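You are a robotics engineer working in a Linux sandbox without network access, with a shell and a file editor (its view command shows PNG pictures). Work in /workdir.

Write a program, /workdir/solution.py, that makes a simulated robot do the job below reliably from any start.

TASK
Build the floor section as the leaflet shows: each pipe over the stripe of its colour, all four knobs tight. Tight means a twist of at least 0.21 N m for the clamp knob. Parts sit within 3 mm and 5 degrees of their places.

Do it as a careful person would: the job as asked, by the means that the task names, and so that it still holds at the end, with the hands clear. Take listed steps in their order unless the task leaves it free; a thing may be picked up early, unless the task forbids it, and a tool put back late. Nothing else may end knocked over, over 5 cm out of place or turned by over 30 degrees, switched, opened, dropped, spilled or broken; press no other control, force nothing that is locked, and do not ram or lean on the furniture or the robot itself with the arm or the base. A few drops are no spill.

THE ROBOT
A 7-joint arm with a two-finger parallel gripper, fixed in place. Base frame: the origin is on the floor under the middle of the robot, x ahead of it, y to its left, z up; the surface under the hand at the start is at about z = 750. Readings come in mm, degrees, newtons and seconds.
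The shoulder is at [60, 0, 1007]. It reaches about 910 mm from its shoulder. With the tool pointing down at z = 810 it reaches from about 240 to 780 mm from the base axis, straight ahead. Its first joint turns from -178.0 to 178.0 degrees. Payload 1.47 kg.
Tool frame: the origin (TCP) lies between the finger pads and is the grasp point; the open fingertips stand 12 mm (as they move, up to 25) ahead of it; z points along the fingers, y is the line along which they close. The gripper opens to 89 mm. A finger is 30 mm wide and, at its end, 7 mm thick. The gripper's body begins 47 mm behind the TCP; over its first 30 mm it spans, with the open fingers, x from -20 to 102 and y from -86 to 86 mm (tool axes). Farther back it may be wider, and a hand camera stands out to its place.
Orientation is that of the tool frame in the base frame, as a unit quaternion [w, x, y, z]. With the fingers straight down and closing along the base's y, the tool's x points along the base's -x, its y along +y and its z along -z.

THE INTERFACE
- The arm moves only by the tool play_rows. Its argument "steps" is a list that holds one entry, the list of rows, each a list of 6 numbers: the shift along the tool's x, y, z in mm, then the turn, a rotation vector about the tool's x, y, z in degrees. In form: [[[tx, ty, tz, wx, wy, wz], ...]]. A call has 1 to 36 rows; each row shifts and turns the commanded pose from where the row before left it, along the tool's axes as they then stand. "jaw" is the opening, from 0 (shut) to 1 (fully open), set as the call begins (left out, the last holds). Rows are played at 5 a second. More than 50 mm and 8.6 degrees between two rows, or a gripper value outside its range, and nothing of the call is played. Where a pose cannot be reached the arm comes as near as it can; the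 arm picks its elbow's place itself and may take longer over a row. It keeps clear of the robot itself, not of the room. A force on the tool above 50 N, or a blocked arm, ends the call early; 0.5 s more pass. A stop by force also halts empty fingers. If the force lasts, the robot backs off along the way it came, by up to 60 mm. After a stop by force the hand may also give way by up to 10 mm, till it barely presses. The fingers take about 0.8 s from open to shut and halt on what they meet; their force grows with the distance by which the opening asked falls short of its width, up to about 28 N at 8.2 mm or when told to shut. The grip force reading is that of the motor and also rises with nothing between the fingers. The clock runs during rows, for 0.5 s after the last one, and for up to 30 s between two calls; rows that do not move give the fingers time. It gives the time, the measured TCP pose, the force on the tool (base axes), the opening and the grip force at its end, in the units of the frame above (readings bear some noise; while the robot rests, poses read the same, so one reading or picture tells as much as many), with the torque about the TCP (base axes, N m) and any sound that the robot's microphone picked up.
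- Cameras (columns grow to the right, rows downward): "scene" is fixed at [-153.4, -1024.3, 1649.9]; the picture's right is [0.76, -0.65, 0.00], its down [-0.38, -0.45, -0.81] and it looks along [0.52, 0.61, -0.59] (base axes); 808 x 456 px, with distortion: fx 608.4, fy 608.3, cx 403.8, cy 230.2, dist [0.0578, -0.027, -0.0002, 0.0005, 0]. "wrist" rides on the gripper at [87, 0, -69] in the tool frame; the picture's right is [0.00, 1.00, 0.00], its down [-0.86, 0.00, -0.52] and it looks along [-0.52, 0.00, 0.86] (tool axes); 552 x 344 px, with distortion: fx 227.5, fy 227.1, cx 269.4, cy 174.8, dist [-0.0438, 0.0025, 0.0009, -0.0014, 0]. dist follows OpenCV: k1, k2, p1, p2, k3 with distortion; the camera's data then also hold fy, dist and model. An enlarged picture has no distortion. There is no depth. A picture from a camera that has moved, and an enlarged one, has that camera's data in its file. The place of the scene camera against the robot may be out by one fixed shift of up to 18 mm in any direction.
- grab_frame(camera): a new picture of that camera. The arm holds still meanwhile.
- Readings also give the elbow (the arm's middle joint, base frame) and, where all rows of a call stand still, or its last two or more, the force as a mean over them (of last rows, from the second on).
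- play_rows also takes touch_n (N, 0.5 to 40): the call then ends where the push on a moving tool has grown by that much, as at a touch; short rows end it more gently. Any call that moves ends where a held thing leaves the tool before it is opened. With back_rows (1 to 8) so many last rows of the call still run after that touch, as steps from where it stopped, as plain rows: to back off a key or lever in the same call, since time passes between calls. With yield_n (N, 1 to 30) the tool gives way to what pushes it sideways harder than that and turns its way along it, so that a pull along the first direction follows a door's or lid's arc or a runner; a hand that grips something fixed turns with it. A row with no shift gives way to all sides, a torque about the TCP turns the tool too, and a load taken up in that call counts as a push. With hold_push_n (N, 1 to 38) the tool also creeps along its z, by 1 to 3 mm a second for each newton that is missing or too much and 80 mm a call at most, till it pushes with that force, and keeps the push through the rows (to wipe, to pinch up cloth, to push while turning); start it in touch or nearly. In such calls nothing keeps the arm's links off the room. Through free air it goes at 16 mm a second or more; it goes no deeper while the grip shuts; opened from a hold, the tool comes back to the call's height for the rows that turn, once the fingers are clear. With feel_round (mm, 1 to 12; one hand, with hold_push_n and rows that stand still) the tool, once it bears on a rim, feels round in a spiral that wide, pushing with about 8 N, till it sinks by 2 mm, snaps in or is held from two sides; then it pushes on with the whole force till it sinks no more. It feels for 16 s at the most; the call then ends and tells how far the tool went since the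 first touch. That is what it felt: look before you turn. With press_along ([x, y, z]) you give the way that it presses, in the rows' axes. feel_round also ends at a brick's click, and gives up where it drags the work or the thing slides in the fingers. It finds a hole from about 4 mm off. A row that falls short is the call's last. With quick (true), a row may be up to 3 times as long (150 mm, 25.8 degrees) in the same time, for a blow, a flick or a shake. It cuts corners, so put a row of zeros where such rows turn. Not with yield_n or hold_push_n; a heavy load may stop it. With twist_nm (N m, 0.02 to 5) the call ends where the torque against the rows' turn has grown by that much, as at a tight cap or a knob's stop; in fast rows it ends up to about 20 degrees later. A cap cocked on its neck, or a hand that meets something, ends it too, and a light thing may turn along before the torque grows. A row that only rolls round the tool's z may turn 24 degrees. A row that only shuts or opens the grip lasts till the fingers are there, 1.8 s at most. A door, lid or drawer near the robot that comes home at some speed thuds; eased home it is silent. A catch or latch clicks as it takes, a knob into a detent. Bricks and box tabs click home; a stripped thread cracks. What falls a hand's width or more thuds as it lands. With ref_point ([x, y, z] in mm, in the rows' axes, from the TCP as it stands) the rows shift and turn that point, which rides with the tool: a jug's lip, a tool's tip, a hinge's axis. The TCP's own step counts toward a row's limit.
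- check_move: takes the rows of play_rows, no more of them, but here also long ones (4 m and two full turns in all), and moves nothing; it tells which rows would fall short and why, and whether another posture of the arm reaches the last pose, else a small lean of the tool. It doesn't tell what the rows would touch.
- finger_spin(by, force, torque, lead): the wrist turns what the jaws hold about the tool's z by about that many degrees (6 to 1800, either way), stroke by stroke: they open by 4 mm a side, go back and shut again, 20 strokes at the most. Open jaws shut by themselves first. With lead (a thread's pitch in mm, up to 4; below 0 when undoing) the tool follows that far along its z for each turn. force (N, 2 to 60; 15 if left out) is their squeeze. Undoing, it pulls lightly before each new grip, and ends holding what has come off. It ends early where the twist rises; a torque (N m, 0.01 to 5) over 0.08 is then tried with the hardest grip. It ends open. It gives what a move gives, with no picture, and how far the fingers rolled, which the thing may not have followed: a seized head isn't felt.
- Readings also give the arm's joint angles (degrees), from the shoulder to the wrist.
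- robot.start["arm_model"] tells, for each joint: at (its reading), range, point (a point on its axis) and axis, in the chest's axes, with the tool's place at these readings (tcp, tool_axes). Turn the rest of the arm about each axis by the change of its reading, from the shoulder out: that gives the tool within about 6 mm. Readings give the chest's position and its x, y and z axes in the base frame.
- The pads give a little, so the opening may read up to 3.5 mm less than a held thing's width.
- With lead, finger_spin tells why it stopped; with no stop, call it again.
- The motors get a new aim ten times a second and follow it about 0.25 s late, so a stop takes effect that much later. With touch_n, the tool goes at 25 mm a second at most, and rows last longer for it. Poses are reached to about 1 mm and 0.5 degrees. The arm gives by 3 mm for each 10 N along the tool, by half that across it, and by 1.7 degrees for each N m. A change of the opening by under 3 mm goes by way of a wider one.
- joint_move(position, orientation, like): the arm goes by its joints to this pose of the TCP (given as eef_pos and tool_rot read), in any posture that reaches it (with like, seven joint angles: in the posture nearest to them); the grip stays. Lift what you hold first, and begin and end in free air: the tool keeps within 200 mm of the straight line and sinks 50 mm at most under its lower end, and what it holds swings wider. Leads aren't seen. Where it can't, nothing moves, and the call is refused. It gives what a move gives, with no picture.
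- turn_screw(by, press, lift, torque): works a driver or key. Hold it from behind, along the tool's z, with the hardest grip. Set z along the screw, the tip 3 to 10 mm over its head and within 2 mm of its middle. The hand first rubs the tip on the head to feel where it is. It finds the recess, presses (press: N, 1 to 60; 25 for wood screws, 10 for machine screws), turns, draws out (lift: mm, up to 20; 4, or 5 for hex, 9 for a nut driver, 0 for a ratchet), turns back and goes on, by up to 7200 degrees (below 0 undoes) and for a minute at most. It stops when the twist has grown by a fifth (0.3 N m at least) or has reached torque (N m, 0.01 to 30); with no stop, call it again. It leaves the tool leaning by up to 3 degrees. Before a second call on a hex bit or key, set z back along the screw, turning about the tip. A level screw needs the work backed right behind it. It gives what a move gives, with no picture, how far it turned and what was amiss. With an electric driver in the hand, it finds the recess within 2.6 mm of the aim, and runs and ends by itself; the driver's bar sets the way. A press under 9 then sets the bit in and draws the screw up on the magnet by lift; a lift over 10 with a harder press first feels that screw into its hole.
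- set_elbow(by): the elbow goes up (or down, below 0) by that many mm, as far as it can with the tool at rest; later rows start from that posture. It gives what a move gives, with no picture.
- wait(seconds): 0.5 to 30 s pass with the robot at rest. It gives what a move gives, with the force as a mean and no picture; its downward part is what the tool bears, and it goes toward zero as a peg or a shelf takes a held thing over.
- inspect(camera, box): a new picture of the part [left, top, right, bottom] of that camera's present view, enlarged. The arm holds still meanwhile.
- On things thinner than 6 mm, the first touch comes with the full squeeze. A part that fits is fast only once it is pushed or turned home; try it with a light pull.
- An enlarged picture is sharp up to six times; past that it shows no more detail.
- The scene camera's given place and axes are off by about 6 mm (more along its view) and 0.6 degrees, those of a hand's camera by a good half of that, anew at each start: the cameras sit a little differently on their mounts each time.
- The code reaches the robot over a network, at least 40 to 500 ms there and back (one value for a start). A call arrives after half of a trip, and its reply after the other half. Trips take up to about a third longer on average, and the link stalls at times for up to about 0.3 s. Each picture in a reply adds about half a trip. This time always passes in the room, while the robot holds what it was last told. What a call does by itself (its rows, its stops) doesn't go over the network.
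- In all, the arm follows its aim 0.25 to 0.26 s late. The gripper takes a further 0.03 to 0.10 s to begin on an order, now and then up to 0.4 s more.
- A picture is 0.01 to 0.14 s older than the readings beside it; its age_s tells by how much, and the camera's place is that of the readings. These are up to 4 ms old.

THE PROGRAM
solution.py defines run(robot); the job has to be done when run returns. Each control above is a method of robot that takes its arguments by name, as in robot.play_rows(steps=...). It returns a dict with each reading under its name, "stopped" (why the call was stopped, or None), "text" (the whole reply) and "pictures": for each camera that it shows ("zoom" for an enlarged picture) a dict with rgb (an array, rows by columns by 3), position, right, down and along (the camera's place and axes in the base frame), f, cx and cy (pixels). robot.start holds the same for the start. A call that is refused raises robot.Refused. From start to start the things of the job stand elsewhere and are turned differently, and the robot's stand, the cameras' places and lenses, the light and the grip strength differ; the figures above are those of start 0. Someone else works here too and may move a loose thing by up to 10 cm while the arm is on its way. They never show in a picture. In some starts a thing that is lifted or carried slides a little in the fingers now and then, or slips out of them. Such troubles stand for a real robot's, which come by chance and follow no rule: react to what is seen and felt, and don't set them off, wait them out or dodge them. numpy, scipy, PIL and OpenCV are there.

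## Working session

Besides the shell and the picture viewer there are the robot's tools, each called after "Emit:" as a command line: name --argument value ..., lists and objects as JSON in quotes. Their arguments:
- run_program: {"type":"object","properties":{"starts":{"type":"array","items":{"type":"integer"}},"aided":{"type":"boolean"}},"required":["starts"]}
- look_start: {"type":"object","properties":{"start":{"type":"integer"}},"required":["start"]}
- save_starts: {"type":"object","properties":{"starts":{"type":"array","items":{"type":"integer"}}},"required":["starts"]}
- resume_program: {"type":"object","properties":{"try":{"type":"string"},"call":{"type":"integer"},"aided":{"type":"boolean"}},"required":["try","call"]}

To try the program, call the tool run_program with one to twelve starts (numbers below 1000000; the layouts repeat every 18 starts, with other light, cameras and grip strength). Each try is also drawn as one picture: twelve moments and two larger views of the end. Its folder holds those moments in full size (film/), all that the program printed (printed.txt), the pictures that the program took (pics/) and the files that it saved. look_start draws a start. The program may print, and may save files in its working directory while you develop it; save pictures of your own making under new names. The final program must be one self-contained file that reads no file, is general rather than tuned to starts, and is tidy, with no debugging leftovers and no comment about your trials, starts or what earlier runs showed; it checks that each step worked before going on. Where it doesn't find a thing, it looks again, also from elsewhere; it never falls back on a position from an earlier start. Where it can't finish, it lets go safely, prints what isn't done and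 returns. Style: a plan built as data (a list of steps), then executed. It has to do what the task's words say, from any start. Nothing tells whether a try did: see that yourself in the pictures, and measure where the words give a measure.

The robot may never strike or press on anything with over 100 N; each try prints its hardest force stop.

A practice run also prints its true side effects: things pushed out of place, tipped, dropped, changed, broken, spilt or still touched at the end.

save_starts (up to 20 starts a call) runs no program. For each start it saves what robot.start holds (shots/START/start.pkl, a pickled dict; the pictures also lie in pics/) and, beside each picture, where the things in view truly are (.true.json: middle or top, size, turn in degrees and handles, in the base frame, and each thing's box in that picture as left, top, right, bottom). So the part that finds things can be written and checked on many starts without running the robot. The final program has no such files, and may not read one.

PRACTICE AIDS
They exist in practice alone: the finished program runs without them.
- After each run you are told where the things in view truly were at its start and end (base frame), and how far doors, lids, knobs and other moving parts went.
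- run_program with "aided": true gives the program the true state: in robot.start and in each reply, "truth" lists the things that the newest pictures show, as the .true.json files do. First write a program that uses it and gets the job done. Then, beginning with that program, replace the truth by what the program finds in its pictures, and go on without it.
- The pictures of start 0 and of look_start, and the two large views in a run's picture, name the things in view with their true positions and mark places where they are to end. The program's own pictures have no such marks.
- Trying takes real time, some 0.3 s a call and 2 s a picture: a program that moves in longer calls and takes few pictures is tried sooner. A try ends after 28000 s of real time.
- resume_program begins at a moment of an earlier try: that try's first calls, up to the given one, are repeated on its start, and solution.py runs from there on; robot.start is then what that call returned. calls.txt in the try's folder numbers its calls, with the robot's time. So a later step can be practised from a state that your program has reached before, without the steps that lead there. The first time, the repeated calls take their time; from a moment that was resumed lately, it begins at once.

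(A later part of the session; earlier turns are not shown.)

View /workdir/pics/m.png

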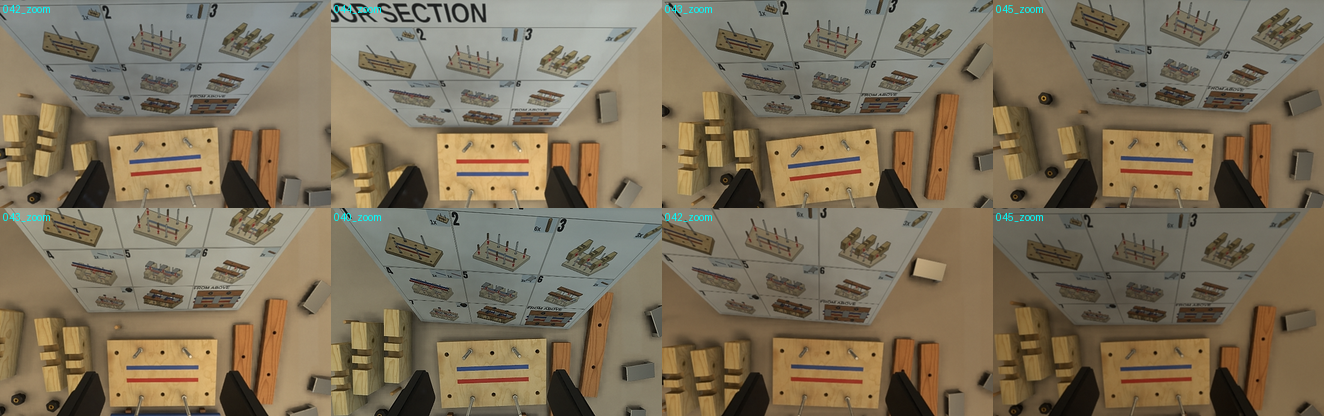

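```bash
cd /workdir && ls -la . src exp && cat src/00_head.py src/10_arm.py
```

```text
.:
total 72
drwxr-xr-x  9 agent agent  4096 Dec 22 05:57 .
drwxr-xr-x 22 root  root   4096 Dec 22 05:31 ..
drwxr-xr-x  2 agent agent  4096 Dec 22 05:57 __pycache__
drwxr-xr-x  2 agent agent  4096 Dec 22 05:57 exp
drwxr-xr-x  2 agent agent  4096 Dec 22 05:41 pics
drwxr-xr-x 23 agent agent  4096 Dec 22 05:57 runs
drwxr-xr-x 20 agent agent  4096 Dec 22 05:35 shots
-rw-r--r--  1 agent agent 35934 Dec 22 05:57 solution.py
drwxr-xr-x  2 agent agent  4096 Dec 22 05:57 src
drwxr-xr-x  3 agent agent  4096 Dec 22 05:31 start0

exp:
total 76
drwxr-xr-x 2 agent agent 4096 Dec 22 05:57 .
drwxr-xr-x 9 agent agent 4096 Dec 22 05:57 ..
-rw-r--r-- 1 agent agent 2119 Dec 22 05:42 ba1.py
-rw-r--r-- 1 agent agent   80 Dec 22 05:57 build.sh
-rw-r--r-- 1 agent agent 3752 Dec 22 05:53 cal.pkl
-rw-r--r-- 1 agent agent 1678 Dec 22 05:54 det.py
-rw-r--r-- 1 agent agent 1976 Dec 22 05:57 dev.py
-rw-r--r-- 1 agent agent  601 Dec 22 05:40 e1.py
-rw-r--r-- 1 agent agent 1168 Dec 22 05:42 e2.py
-rw-r--r-- 1 agent agent 1157 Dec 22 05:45 e3.py
-rw-r--r-- 1 agent agent 2001 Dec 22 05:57 e4.py
-rw-r--r-- 1 agent agent  799 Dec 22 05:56 leaf.py
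-rw-r--r-- 1 agent agent 4407 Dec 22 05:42 lib0.py
-rw-r--r-- 1 agent agent 1921 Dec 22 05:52 meas.py
-rw-r--r-- 1 agent agent  512 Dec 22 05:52 meas2.py
-rw-r--r-- 1 agent agent 1523 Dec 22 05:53 meas3.py
-rw-r--r-- 1 agent agent  646 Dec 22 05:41 mont.py
-rw-r--r-- 1 agent agent 1254 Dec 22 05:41 vis0.py

src:
total 48
drwxr-xr-x 2 agent agent  4096 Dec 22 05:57 .
drwxr-xr-x 9 agent agent  4096 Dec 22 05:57 ..
-rw-r--r-- 1 agent agent  3451 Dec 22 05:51 00_head.py
-rw-r--r-- 1 agent agent  5887 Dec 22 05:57 10_arm.py
-rw-r--r-- 1 agent agent 10778 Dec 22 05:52 20_vision.py
-rw-r--r-- 1 agent agent  3329 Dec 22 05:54 30_parts.py
-rw-r--r-- 1 agent agent  8512 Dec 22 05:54 35_find.py
"""Builds the floor section: dowels, joists, pipes, guards, battens and clamp knobs.

The hand camera is calibrated on the stripes of the base, the table is surveyed, and a plan
(a list of steps, one for each part) is built and carried out. Lengths are mm, angles degrees.
"""
import itertools
import math
from dataclasses import dataclass, field

import cv2
import numpy as np
from scipy.optimize import least_squares
from scipy.spatial.transform import Rotation

UP = np.array([0.0, 0.0, 1.0])


class Trouble(Exception):
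    """An attempt went wrong; the message says what was seen or felt."""


# ----------------------------------------------------------------------------- geometry

def frame(position=(0, 0, 0), rotation=np.eye(3)):
    result = np.eye(4)
    result[:3, :3], result[:3, 3] = rotation, position
    return result


def turn(vector):
    """The rotation matrix of a rotation vector in degrees."""
    return cv2.Rodrigues(np.radians(np.asarray(vector, float)))[0]


def turn_of(rotation):
    return Rotation.from_matrix(rotation).as_rotvec(degrees=True)


def level(position, yaw=0.0):
    return frame(position, turn([0, 0, yaw]))


def pointing(heading, tilt=0.0):
    """Tool axes: fingers down, camera toward `heading`, leaning by `tilt` toward the camera."""
    return turn([0, 0, heading]) @ np.diag([1.0, -1.0, -1.0]) @ turn([0, tilt, 0])


def shifted(pose, vector):
    return frame(pose[:3, 3] + vector, pose[:3, :3])


def apply(pose, points):
    return np.asarray(points, float) @ pose[:3, :3].T + pose[:3, 3]


def inverse(pose):
    return frame(-pose[:3, 3] @ pose[:3, :3], pose[:3, :3].T)


def yaw_of(pose):
    return math.degrees(math.atan2(pose[1, 0], pose[0, 0]))


def wrap(angle, period=360.0):
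    return (angle + period / 2) % period - period / 2


def length(vector):
    return float(np.linalg.norm(vector))


def unit(vectors):
    return vectors / np.maximum(np.linalg.norm(vectors, axis=-1, keepdims=True), 1e-9)


def apart(a, b):
    """The horizontal distance between two poses."""
    return length(a[:2, 3] - b[:2, 3])


def corners(low, high):
    return np.array(list(itertools.product(*zip(low, high))), float)


def ring(radius, z, middle=(0, 0), count=24):
    """A closed anticlockwise circle."""
    angle = np.linspace(0, 2 * math.pi, count + 1)
    return np.c_[middle[0] + radius * np.cos(angle), middle[1] + radius * np.sin(angle), 0 * angle + z]


def rectangle(x0, x1, y0, y1, z):
    """A closed anticlockwise rectangle."""
    return np.array([[x0, y0, z], [x1, y0, z], [x1, y1, z], [x0, y1, z], [x0, y0, z]], float)


class Box:
    """A solid block, from `low` to `high` in the axes of `pose`."""

    def __init__(self, pose, low, high):
        self.pose = pose @ frame(np.add(low, high) / 2)
        self.half = np.subtract(high, low) / 2

    def distance(self, points):
        """Signed distances of points from the surface."""
        out = np.abs(apply(inverse(self.pose), points)) - self.half
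        return np.linalg.norm(np.maximum(out, 0), axis=-1) + np.minimum(out.max(axis=-1), 0)

    def hides(self, eye, points):
        back = inverse(self.pose)
        start = apply(back, eye)
        ray = apply(back, points) - start + 1e-9
        one, two = (-self.half - start) / ray, (self.half - start) / ray
        enter, leave = np.minimum(one, two).max(axis=-1), np.maximum(one, two).min(axis=-1)
        return (enter < leave) & (enter < 0.99) & (leave > 0)


# ----------------------------------------------------------------------------- the arm

FULL_OPENING = 89.0


def tip_length(opening):
    """How far the fingertips stand ahead of the TCP; the fingers swing on 55 mm links."""
    sine = 0.645 - (FULL_OPENING - opening) / 110
    return 12 + 55 * (math.sqrt(1 - sine * sine) - 0.764)


def hand_blocks(opening):
    """The hand as blocks (low corner, high corner) in tool axes; the ten of the fingers come first."""
    gap, tip = opening / 2, tip_length(opening)
    finger = [(15, 7, 42, 0), (10, 13.5, 42, 12), (17, 19, 75, 39), (8, 33, 62, 48), (8, 42, 100, 60)]
    blocks = [((-x, min(s * gap, s * (gap + y)), tip - top), (x, max(s * gap, s * (gap + y)), tip - foot))
              for x, y, top, foot in finger for s in (-1, 1)]
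    blocks += [((-21, -51, -80), (21, 51, -47)), ((-38, -51, -150), (38, 51, -77)),
               ((-57, -19, -120), (-30, 19, -77)), ((72, -19, -105), (108, 19, -58)),
               ((30, -9, -140), (80, 9, -85)), ((-46, -46, -300), (46, 46, -150))]
    return np.array(blocks, float)


class Chain:
    """The kinematics of the arm, with the elbow kept up."""

    def __init__(self, start):
        model = start["arm_model"]
        chest = frame(start["chest position"], np.transpose(start["chest axes"]))
        self.zero, self.limits = np.array(model["at"]), np.array(model["range"]) + [4, -4]
        self.points = apply(chest, model["point"])
        self.axes = unit(np.array(model["axis"]) @ chest[:3, :3].T)
        self.tool = chest @ frame(model["tcp"], Rotation.from_matrix(np.transpose(model["tool_axes"])).as_matrix())
        self.shoulder = self.points[0]

    def forward(self, joints):
        """The tool's pose, and a point and the axis of each joint."""
        moved, points, axes = np.eye(4), np.zeros((7, 3)), np.zeros((7, 3))
        for i in range(7):
            points[i], axes[i] = apply(moved, self.points[i]), moved[:3, :3] @ self.axes[i]
            rotation = turn(axes[i] * (joints[i] - self.zero[i]))
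            moved = frame(points[i] - rotation @ points[i], rotation) @ moved
        return moved @ self.tool, points, axes

    def bearing(self, point):
        return math.degrees(math.atan2(point[1] - self.shoulder[1], point[0] - self.shoulder[0]))

    def radius(self, point):
        return length(point[:2] - self.shoulder[:2])

    def solve(self, pose, seed=None):
        """Joint angles that reach the pose with some room to spare, or None."""
        wrist = apply(pose, [0, 0, -247])
        if length(wrist - self.shoulder) > 730:
            return None
        if seed is None:
            bearing = self.bearing(wrist)
            heading = math.degrees(math.atan2(pose[0, 1], -pose[1, 1]))
            seed = [bearing, 5, 0, 100, 0, 70, wrap(bearing - heading)]
        joints = np.array(seed, float)
        for _ in range(30):
            now, points, axes = self.forward(joints)
            error = np.r_[(pose[:3, 3] - now[:3, 3]) / 5, turn_of(pose[:3, :3] @ now[:3, :3].T), -0.05 * joints[2]]
            if np.abs(error[:6]).max() < 0.1:
                return joints if length(points[4] - self.shoulder) < 642 else None
            slope = np.vstack([np.radians(np.cross(axes, now[:3, 3] - points).T) / 5, axes.T, 0.05 * np.eye(7)[2]])
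            step = np.linalg.solve(slope.T @ slope + 1e-3 * np.eye(7), slope.T @ error)
            joints = np.clip(joints + step * min(1, 25 / np.abs(step).max()), *self.limits.T)
        return None


def between(start, goal, stride, swing=8.0):
    """Poses on the straight way to the goal, at most `stride` mm and `swing` degrees apart."""
    shift, rotation = goal[:3, 3] - start[:3, 3], turn_of(goal[:3, :3] @ start[:3, :3].T)
    count = max(1, math.ceil(length(shift) / stride), math.ceil(length(rotation) / swing))
    return [frame(start[:3, 3] + shift * i / count, turn(rotation * i / count) @ start[:3, :3])
            for i in range(1, count + 1)]


class Arm:
    """Plays rows between absolute poses, and keeps the latest readings."""

    def __init__(self, robot):
        self.robot, self.chain = robot, Chain(robot.start)
        self.read(robot.start)
        self.aim = self.pose  # the commanded pose, from which rows count

    def read(self, reply):
        w, x, y, z = reply["tool_rot"]
        self.pose = frame(reply["eef_pos"], Rotation.from_quat([x, y, z, w]).as_matrix())
        self.joints, self.opening = np.array(reply["joint angles"]), reply["opening"]
        self.force = np.array(reply.get("mean force", reply["force"]))
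        self.stopped, self.text = reply["stopped"], reply["text"]

    def rows(self, poses):
        steps = [inverse(a) @ b for a, b in zip([self.aim, *poses], poses)]
        return [[round(float(value), 4) for value in np.r_[step[:3, 3], turn_of(step[:3, :3])]] for step in steps]

    def play(self, poses, opening=None, **options):
        """Plays the poses as rows. True if nothing stopped them."""
        if opening is not None:
            options["jaw"] = opening / FULL_OPENING
        for first in range(0, len(poses), 36):
            chunk = poses[first:first + 36]
            self.read(self.robot.play_rows(steps=[self.rows(chunk)], **options))
            self.aim = self.pose if self.stopped or "hold_push_n" in options else chunk[-1]
            if self.stopped:
                return False
        return True

    def move(self, goal, stride=45.0, **options):
        return self.play(between(self.aim, goal, stride), **options)

    def grip(self, opening):
        self.play([self.aim], opening)

    def jump(self, goal, joints):
        x, y, z, w = Rotation.from_matrix(goal[:3, :3]).as_quat()
        self.read(self.robot.joint_move(position=goal[:3, 3].tolist(), orientation=[w, x, y, z], like=joints.tolist()))
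        self.aim = self.pose if self.stopped else goal
        return not self.stopped
```

```bash
cd /workdir && cat src/20_vision.py src/30_parts.py src/35_find.py
```

```text
# ----------------------------------------------------------------------------- seeing

# Tints: weights on log red, green and blue, by which a part stands out from what is behind it.
LIGHT = np.array([0.4, 0.4, 0.2])
PALE = np.array([1.0, 0.0, 0.0])
WOODY = np.array([1.0, 0.0, -1.0])
RUDDY = np.array([1.0, -1.0, 0.0]) * 1.5
BLUISH = -WOODY
GAMMA = 2.0
FAINT = 0.05  # the least step in tint that counts as an edge


def sample(image, spots):
    """The image at the spots (..., n, 2); NaN outside it."""
    grid = spots.reshape(-1, spots.shape[-2], 2).astype(np.float32)
    parts = [cv2.remap(image, grid[i:i + 30000], None, cv2.INTER_LINEAR, borderValue=(np.nan,) * 4)
             for i in range(0, len(grid), 30000)]
    return np.concatenate(parts).reshape(spots.shape[:-1] + image.shape[2:])


class View:
    """An undistorted picture, with the place of its camera."""

    def __init__(self, picture, mount_error):
        axes = np.c_[picture["right"], picture["down"], picture["along"]]
        self.given = frame(picture["position"], Rotation.from_matrix(axes).as_matrix())
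        self.focal, self.centre = picture["f"], np.array([picture["cx"], picture["cy"]])
        self.image = cv2.GaussianBlur((picture["rgb"].astype(np.float32) + 12) ** GAMMA, (0, 0), 0.6)
        self.correct(mount_error)

    def correct(self, mount_error):
        self.camera = self.given @ frame(mount_error[:3], turn(mount_error[3:]))
        self.eye = self.camera[:3, 3]

    def project(self, points):
        seen = (points - self.eye) @ self.camera[:3, :3]
        return seen[..., :2] / np.maximum(seen[..., 2:], 1.0) * self.focal + self.centre

    def ground(self, spots, z):
        """Where the rays through the spots meet the level z."""
        flat = (np.asarray(spots, float) - self.centre) / self.focal
        rays = np.concatenate([flat, np.ones_like(flat[..., :1])], axis=-1) @ self.camera[:3, :3].T
        return self.eye + rays * (z - self.eye[2]) / np.minimum(rays[..., 2:], -0.05)

    def scale(self, point):
        """Pixels for each mm at that point."""
        return self.focal / max((point - self.eye) @ self.camera[:3, 2], 1.0)

    def colour(self, points):
        """The log colour at the points."""
        return np.log(sample(self.image, self.project(np.atleast_2d(points)))) / GAMMA

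    def shows(self, point):
        return bool(np.isfinite(self.colour(point)).all())

    def blank(self, points):
        """Ignores what lies behind the convex body with these corners."""
        mask = np.zeros(self.image.shape[:2], np.uint8)
        cv2.fillConvexPoly(mask, cv2.convexHull(np.round(self.project(points)).astype(np.int32)), 1)
        self.image[mask > 0] = np.nan


class Look:
    """How a part shows in pictures: a convex silhouette, and lines on faces that look up.

    A line is (corners, tint, crease): the part is the stronger in `tint` on the line's left, or in
    `crease` where the side face under the line is in view. With `either`, any step counts.
    """

    def __init__(self, lines=(), body=None, tint=None, either=False, spacing=4.0):
        self.body, self.tint, self.either, self.spacing = body, tint, either, spacing
        rows = [np.r_[a + (b - a) * t, np.cross(unit(b - a), UP), tint, crease]
                for path, tint, crease in lines for a, b in zip(path, path[1:]) for t in self.steps(a, b)]
        self.marks = np.reshape(rows, (-1, 4, 3))

    def steps(self, a, b):
        count = max(1, round(length(b - a) / self.spacing))
        return (np.arange(count) + 0.5) / count

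    def edges(self, view, pose):
        """Edge points in the part's axes, their outward normals in the picture, and their tints."""
        points, outward, tints, creases = self.marks.transpose(1, 0, 2)
        toward = apply(inverse(pose), view.eye) - points
        tints = np.where(((toward * outward).sum(axis=1) > 0.12 * np.abs(toward[:, 2]))[:, None], creases, tints)
        spots = view.project(apply(pose, points))
        along = unit(view.project(apply(pose, points + np.cross(UP, outward))) - spots)
        facing = toward[:, 2] > 0
        found = [(points[facing], (along[:, ::-1] * [-1, 1])[facing], tints[facing])]
        if self.body is not None:
            spots = view.project(apply(pose, self.body))
            order = cv2.convexHull(spots.astype(np.float32), returnPoints=False).ravel()
            scale = view.scale(pose[:3, 3])
            sides = np.roll(spots[order], -1, axis=0) - spots[order]
            reach = np.r_[0, np.cumsum(np.linalg.norm(sides, axis=1))]
            count = int(np.clip(reach[-1] / scale / self.spacing, 24, 160))
            at = np.interp((np.arange(count) + 0.5) / count * reach[-1], reach, np.arange(len(reach)))
            side, share = at.astype(int), (at % 1)[:, None]
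            points = self.body[order[side]] * (1 - share) + self.body[np.roll(order, -1)[side]] * share
            found.append((points, unit(sides[side])[:, ::-1] * [1, -1], np.tile(self.tint, (count, 1))))
        return [np.concatenate(column) for column in zip(*found)]

    def visible(self, view, pose, screens):
        points, normals, tints = self.edges(view, pose)
        world = apply(pose, points)
        keep = np.ones(len(points), bool)
        for box in screens:
            keep &= ~box.hides(view.eye, world)
        return points[keep], normals[keep], tints[keep]

    def contrast(self, view, spots, normals, tints, width, profile=False):
        """The relative step in tint across each edge; along a profile, one brightness serves for all."""
        inner, outer = sample(view.image, spots - normals * width), sample(view.image, spots + normals * width)
        mean = (inner + outer) / 2
        step = ((inner - outer) / (mean.mean(axis=0) if profile else mean) * tints).sum(axis=-1) / GAMMA
        return np.abs(step) if self.either else step


def nudged(pose, twist, axes=np.eye(3)):
    """The pose shifted and turned about its own middle, along the given axes."""
    return frame(pose[:3, 3] + axes @ twist[:3], turn(axes @ twist[3:]) @ pose[:3, :3])


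def sweep(views, look, pose, twists, width, axes=np.eye(3), screens=()):
    """How well the edges of the part fit at each of the twists of the pose, `width` mm being forgiven."""
    rotations = Rotation.from_rotvec(twists[:, 3:] @ axes.T, degrees=True).as_matrix() @ pose[:3, :3]
    places = pose[:3, 3] + twists[:, :3] @ axes.T
    total, count = np.zeros(len(twists)), np.zeros(len(twists))
    for view in views:
        points, normals, tints = look.visible(view, pose, screens)
        if len(points):
            spots = view.project(points @ rotations.transpose(0, 2, 1) + places[:, None])
            step = look.contrast(view, spots, normals, tints, max(1.2, width * view.scale(pose[:3, 3])))
            total += np.nansum(step / (np.abs(step) + 3 * FAINT), axis=1)
            count += np.isfinite(step).sum(axis=1)
    return total / np.maximum(count, max(0.6 * count.max(), 1))


def lattice(spans, steps):
    """All twists within the spans, so many steps apart."""
    ranges = [np.arange(-round(span / step), round(span / step) + 1) * step for span, step in zip(spans, steps)]
    return np.stack(np.meshgrid(*ranges, indexing="ij"), axis=-1).reshape(-1, 6).astype(float)


def trace(view, look, pose, reach, screens=()):
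    """Finds the part's edges within `reach` mm of where they are expected.

    Gives the points, their normals, the spots found and whether each edge was there at all.
    """
    points, normals, tints = look.visible(view, pose, screens)
    if not len(points):
        return points, normals, normals, np.zeros(0, bool)
    scale = view.scale(pose[:3, 3])
    reach, width = max(reach * scale, 2.0), max(1.0, 0.35 * scale)
    offsets = np.linspace(-reach, reach, 2 * min(math.ceil(2 * reach), 30) + 1)
    spots = view.project(apply(pose, points))
    step = look.contrast(view, spots + normals * offsets[:, None, None], normals, tints, width, True).T
    seen = np.isfinite(step).all(axis=1)
    step = np.nan_to_num(step)
    best = (step * (1 - 0.4 * (offsets / reach) ** 2)).argmax(axis=1)
    height = step[np.arange(len(step)), best]
    weight = np.maximum(step - 0.7 * height[:, None], 0) * (np.abs(offsets - offsets[best, None]) <= width + 0.6)
    offset = weight @ offsets / np.maximum(weight.sum(axis=1), 1e-9)
    sharp = (height > FAINT) & (np.minimum(step[:, 0], step[:, -1]) < 0.7 * height)
    sharp &= (best > 0) & (best < len(offsets) - 1)
    return points[seen], normals[seen], (spots + normals * offset[:, None])[seen], sharp[seen]


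def misfit(view, pose, traced):
    points, normals, spots, sharp = traced
    return ((view.project(apply(pose, points)) - spots) * normals).sum(axis=1)[sharp]


@dataclass
class Fit:
    pose: np.ndarray
    support: float  # the share of the edges in view that were found in their places
    count: int      # how many edge points were in view


def settle(views, look, pose, freedom, reach=2.0, axes=np.eye(3), screens=()):
    """Fits the pose to the edges. `freedom` tells how far it is free along and about each axis."""
    freedom = np.asarray(freedom, float)
    free = np.flatnonzero(freedom)
    basis, first, amounts = np.diag(freedom)[:, free], pose, np.zeros(len(free))
    scales = [view.scale(pose[:3, 3]) for view in views]
    slack = [max(0.35, 0.6 / scale) * scale for scale in scales]

    def errors(trial, traces):
        moved = nudged(first, basis @ trial, axes)
        return np.concatenate([misfit(view, moved, traced) / give for view, traced, give in zip(views, traces, slack)])

    for near in (reach, (reach + 1) / 2, 1.0):
        traces = [trace(view, look, pose, near, screens) for view in views]
        for _ in range(4):
            now = errors(amounts, traces)
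            slope = np.stack([(errors(amounts + 0.01 * e, traces) - now) / 0.01 for e in np.eye(len(free))], axis=1)
            weighted = slope.T / (1 + (now / near) ** 2) ** 2
            amounts -= np.linalg.solve(weighted @ slope + 4 * np.eye(len(free)), weighted @ now + 4 * amounts)
        pose = nudged(first, basis @ amounts, axes)
    count = sum(len(traced[0]) for traced in traces)
    return Fit(pose, float((np.abs(errors(amounts, traces)) < 1.8).sum() / max(count, 1)), count)


def locate(views, look, pose, spans, steps, axes=np.eye(3), screens=(), freedom=None):
    """Searches round the pose, then fits the best place."""
    twists = lattice(spans, steps)
    width = max(step for span, step in zip(spans[:3], steps) if span) * 0.7
    best = twists[sweep(views, look, pose, twists, width, axes, screens).argmax()]
    return settle(views, look, nudged(pose, best, axes), spans if freedom is None else freedom,
                  max(1.5, 1.5 * width), axes, screens)


# ----------------------------------------------------------------------------- the kit

TABLE = 750.0
BASE_SIZE = (300.0, 190.0, 28.0)
STUD_HEIGHT = 89.0
JOIST_ROWS = (-125.0, 0.0, 125.0)
DOWEL_HOLES = [(x, y) for x in JOIST_ROWS for y in (-60.0, 60.0)]
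STUDS = [(x, y) for y in (-68.0, 68.0) for x in (-60.0, 60.0)]
STRIPE_Y = {"red pipe": -18.0, "blue pipe": 18.0}
LEAFLET_WIDTH, LEAFLET_SLOPE, LEAFLET_HEIGHT = 420.0, 30.0, 300.0


def cylinder(radius, half, chamfer=0.0):
    return np.vstack([ring(r, s * z) for r, z in ((radius, half - chamfer), (radius - chamfer, half)) for s in (-1, 1)])


def knob_rim(z, inset=0.0):
    angle = np.radians(np.add.outer(np.arange(0, 360, 60), [-14, -7, 0, 7, 14]).ravel())
    radius = np.tile([15.9, 16.75, 17.0, 16.75, 15.9], 6) - inset
    return np.c_[radius * np.cos(angle), radius * np.sin(angle), 0 * angle + z]


def stripes(*tints):
    return Look([(rectangle(-100, 100, y - 6, y + 6, 0), tint, tint) for y, tint in zip(STRIPE_Y.values(), tints)],
                spacing=3.0)


@dataclass(eq=False)
class Kind:
    """A kind of part. Its axes: z up as it stands in the section, x along its greatest width."""
    name: str
    size: tuple
    look: Look
    symmetry: float   # it looks the same when turned by this much about z; 0 if round
    rests: tuple      # heights of its middle over the table where it may be found
    shade: tuple      # (tint, least, most): its colour against the table's

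    def box(self, pose, margin=0.0):
        half = np.divide(self.size, 2) + margin
        return Box(pose, -half, half)


DARK_GREEN = np.array([0.0, -1.0, 0.0])
STRIPES = stripes(DARK_GREEN, DARK_GREEN)
DOWEL = Kind("dowel", (10, 10, 40), Look(body=cylinder(5, 20, 1), tint=WOODY, spacing=2.0), 0, (20,),
             (WOODY, 0.2, 1.2))
JOIST = Kind("joist", (186, 38, 63),
             Look([(rectangle(a, b, -19, 19, 31.5), PALE, PALE) for a, b in ((-93, -26.6), (-9.4, 9.4), (26.6, 93))]),
             180, (31.5,), (WOODY, 0.03, 0.7))
RED_PIPE, BLUE_PIPE = (
    Kind(name, (320, 16, 16), Look(body=cylinder(8, 160)[:, ::-1], tint=tint, spacing=3.0), 180, (16, 8),
         (tint, 0.6, 9))
    for name, tint in (("red pipe", RUDDY), ("blue pipe", BLUISH)))
GUARD = Kind("guard", (80, 44, 18.5), Look([(rectangle(-40, 40, -22, 22, 9.25), LIGHT, LIGHT)], either=True,
                                           spacing=3.0), 180, (9.25,), (WOODY, -1, 0.15))
BATTEN = Kind("batten", (300, 50, 18),
              Look([(rectangle(-150, 150, -25, 25, 9), RUDDY, LIGHT)]
                   + [(ring(5.5, 9, (x, 0), 16)[::-1], LIGHT, LIGHT) for x in (-60, 60)], spacing=5.0),
              180, (9,), (RUDDY, 0.2, 1.0))
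KNOB = Kind("knob", (34, 30.5, 22.4),
            Look([(ring(6.3, 11.2, count=20), PALE, PALE), (ring(3.9, 11.2, count=12)[::-1], PALE, PALE)],
                 body=np.vstack([knob_rim(10.8, 1.5), knob_rim(9.3), knob_rim(-0.7), knob_rim(-2.2, 1.5)]),
                 tint=-LIGHT, spacing=2.0), 60, (11.2,), (LIGHT, -9, 9))
KIT = {JOIST: 3, BATTEN: 2, RED_PIPE: 1, BLUE_PIPE: 1, GUARD: 3, KNOB: 4, DOWEL: 6}


@dataclass(eq=False)
class Part:
    kind: Kind
    pose: np.ndarray
    support: float = 1.0

    def box(self, margin=0.0):
        return self.kind.box(self.pose, margin)

    def upright(self):
        return self.pose[2, 2] > 0.95


# ----------------------------------------------------------------------------- finding things

class Chart:
    """A grid over a part of the table, in which views are laid over one another."""

    def __init__(self, low, high, step=2.0):
        self.step = step
        self.xy = np.stack(np.meshgrid(np.arange(low[0], high[0], step), np.arange(low[1], high[1], step)), axis=-1)

    def colour(self, view, z):
        """The log colour of each cell, were it at the height z."""
        return view.colour(np.dstack([self.xy, np.full(self.xy.shape[:2], z)]))

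    def slopes(self, views, z, tint, power):
        """The direction of the edges at the height z as a complex number, the mean of all views."""
        total, count = 0, 0
        for view in views:
            along_y, along_x = np.gradient(cv2.GaussianBlur((self.colour(view, z) @ tint), (0, 0), 0.8))
            slope = along_x + 1j * along_y
            seen, slope = np.isfinite(slope), np.nan_to_num(slope)
            total, count = total + (slope / (np.abs(slope) + FAINT * 0.6)) ** power, count + seen
        return total / np.maximum(count, 1)

    def matches(self, views, z, look, yaws, most):
        """The best level poses for the lines of `look`, which lie at the height z."""
        points, outward, tints, _ = look.marks.transpose(1, 0, 2)
        power = 2 if look.either else 1
        fields = [(self.slopes(views, z, tint, power), (tints == tint).all(axis=1)) for tint in np.unique(tints, axis=0)]
        spots, inward = points[:, 0] + 1j * points[:, 1], -outward[:, 0] - 1j * outward[:, 1]
        margin = int(np.abs(spots).max() / self.step) + 2
        fields = [(np.pad(values.astype(np.complex64), margin), chosen) for values, chosen in fields]
        rows, columns = self.xy.shape[:2]
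        best, best_yaw = np.full((rows, columns), -1.0, np.float32), np.zeros((rows, columns))
        for yaw in yaws:
            spin, score = np.exp(1j * math.radians(yaw)), np.zeros((rows, columns), np.float32)
            for values, chosen in fields:
                for cell, normal in zip(np.round(spots[chosen] * spin / self.step), (inward[chosen] * spin) ** power):
                    x, y = int(cell.real) + margin, int(cell.imag) + margin
                    window = values[y:y + rows, x:x + columns]
                    score += window.real * np.float32(normal.real) + window.imag * np.float32(normal.imag)
            best_yaw[score > best] = yaw
            best = np.maximum(best, score)
        return [(self.xy[cell], best_yaw[cell]) for cell in peaks(best / len(points), round(14 / self.step), 0.12, most)]


def peaks(score, radius, least, most):
    score = np.nan_to_num(score).astype(np.float32)
    tops = np.argwhere((score >= cv2.dilate(score, np.ones((2 * radius + 1,) * 2))) & (score > least))
    return sorted(map(tuple, tops), key=lambda cell: -score[cell])[:most]


def disc(diameter):
    size = 2 * round(diameter / 2) + 1
    return cv2.getStructuringElement(cv2.MORPH_ELLIPSE, (size, size))


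def lying(position, yaw):
    """The pose of a dowel that lies on its side."""
    return frame(position, turn([0, 0, yaw]) @ turn([0, 90, 0]))


class Finder:
    """Finds parts that rest on a level surface in a set of views."""

    def __init__(self, views, table_colour, screens=(), floor=TABLE):
        self.views, self.table_colour, self.screens, self.floor = views, table_colour, screens, floor

    def near(self, point, most=3):
        """The views that show the point best: steeply and closely."""
        def merit(view):
            return view.scale(point) * unit(view.eye - point)[2] ** 4
        return sorted((view for view in self.views if view.shows(point)), key=merit, reverse=True)[:most]

    def polish(self, kind, pose, span=4.0, swing=None):
        """Fits a part near the pose; None if no view shows it or its colour is wrong."""
        views = self.near(pose[:3, 3])
        if not views:
            return None
        step = max(1.0, span / 8)
        spin = min(5.0, math.degrees(2 * step / kind.size[0]))
        if swing is None:
            swing = 30 if kind is KNOB else 3 * spin
        if kind is DOWEL:
            swing = 0 if pose[2, 2] > 0.9 else max(swing, 20)
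        fit = locate(views, kind.look, pose, [span, span, 0, 0, 0, swing], [step, step, 1, 1, 1, spin],
                     screens=self.screens, freedom=[span, span, 1.5, 0, 0, swing])
        tint, least, most = kind.shade
        inside = apply(fit.pose, np.outer(np.linspace(-0.4, 0.4, 9), [kind.size[0], 0, 0]) + UP * kind.size[2] * 0.4)
        shades = np.concatenate([(view.colour(inside) - self.table_colour) @ tint for view in views])
        shades = shades[np.isfinite(shades)]
        if not len(shades) or not least < np.median(shades) < most or fit.count < 15:
            return None
        return Part(kind, fit.pose, fit.support)

    def guesses(self, kind, chart):
        if kind is DOWEL:
            return self.dowel_guesses(chart)
        if kind is KNOB:
            return self.knob_guesses(chart)
        x, y, z = np.divide(kind.size, 2)
        look, top = kind.look, z
        if look.body is not None:
            look, top = Look([(rectangle(-x, x, -y, y, 0), look.tint, look.tint)], spacing=8.0), 0
        yaws = np.arange(0, 180, min(4.0, math.degrees(2.8 / x)))
        return [level([*xy, self.floor + rest], yaw) for rest in kind.rests
                for xy, yaw in chart.matches(self.views, self.floor + rest + top, look, yaws, KIT[kind] * 2 + 3)]

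    def knob_guesses(self, chart):
        """Dark patches of a knob's size."""
        found = []
        for view in self.views:
            dark = -(chart.colour(view, self.floor + 20) @ LIGHT)
            solid = cv2.morphologyEx(np.nan_to_num(dark, nan=-9).astype(np.float32), cv2.MORPH_CLOSE, disc(18 / chart.step))
            core = cv2.erode(solid, disc(18 / chart.step))
            score = core - cv2.morphologyEx(core, cv2.MORPH_OPEN, disc(36 / chart.step))
            ringed = cv2.blur(np.nan_to_num(solid - dark), (7, 7))
            found += [chart.xy[cell] for cell in peaks(ringed * (score > 0.3), 8, 0.05, 8)]
        return [level([*xy, self.floor + KNOB.rests[0]]) for xy in found]

    def dowel_guesses(self, chart):
        """Narrow patches of wood colour, each tried as a standing and as a lying dowel."""
        found = []
        for view in self.views:
            woody = chart.colour(view, self.floor + 20) @ WOODY
            filled = np.nan_to_num(woody, nan=9).astype(np.float32)
            narrow = np.where(np.isfinite(woody), filled - cv2.morphologyEx(filled, cv2.MORPH_OPEN, disc(18 / chart.step)), 0)
            narrow = cv2.GaussianBlur(narrow * (woody > self.table_colour @ WOODY + 0.15), (0, 0), 4 / chart.step)
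            for cell in peaks(narrow, round(6 / chart.step), 0.1, 40):
                middle = np.r_[chart.xy[cell], self.floor + 20]
                if any(box.distance(middle) < 2 or box.hides(view.eye, middle) for box in self.screens):
                    continue
                flat = view.ground(view.project(middle), self.floor + 5)
                for pose in [level(middle)] + [lying(flat, yaw) for yaw in range(0, 180, 30)]:
                    swing = 0 if pose[2, 2] > 0.9 else 10
                    twists = lattice([10, 10, 0, 0, 0, swing], [2, 2, 1, 1, 1, 10])
                    scores = sweep([view], DOWEL.look, pose, twists, 1.5, screens=self.screens)
                    if scores.max() > 0.4:
                        found.append((scores.max(), nudged(pose, twists[scores.argmax()])))
        kept = []
        for _, pose in sorted(found, key=lambda item: -item[0]):
            if all(apart(pose, other) > 5 or abs(pose[2, 2] - other[2, 2]) > 0.5 for other in kept):
                kept.append(pose)
        return kept[:40]

    def find(self, kind, chart, least=0.55):
        """All parts of that kind on the chart, the surest first."""
        guesses = []
        for pose in self.guesses(kind, chart):
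            if all(length(pose[:3, 3] - other[:3, 3]) > 4 for other in guesses):
                guesses.append(pose)
        parts = [self.polish(kind, pose) for pose in guesses]
        kept = []
        for part in sorted(filter(None, parts), key=lambda part: -part.support):
            boxes = [*self.screens, *(other.box() for other in kept)]
            if part.support >= least and all(box.distance(part.pose[:3, 3]) > 3 for box in boxes):
                kept.append(part)
        return kept
```

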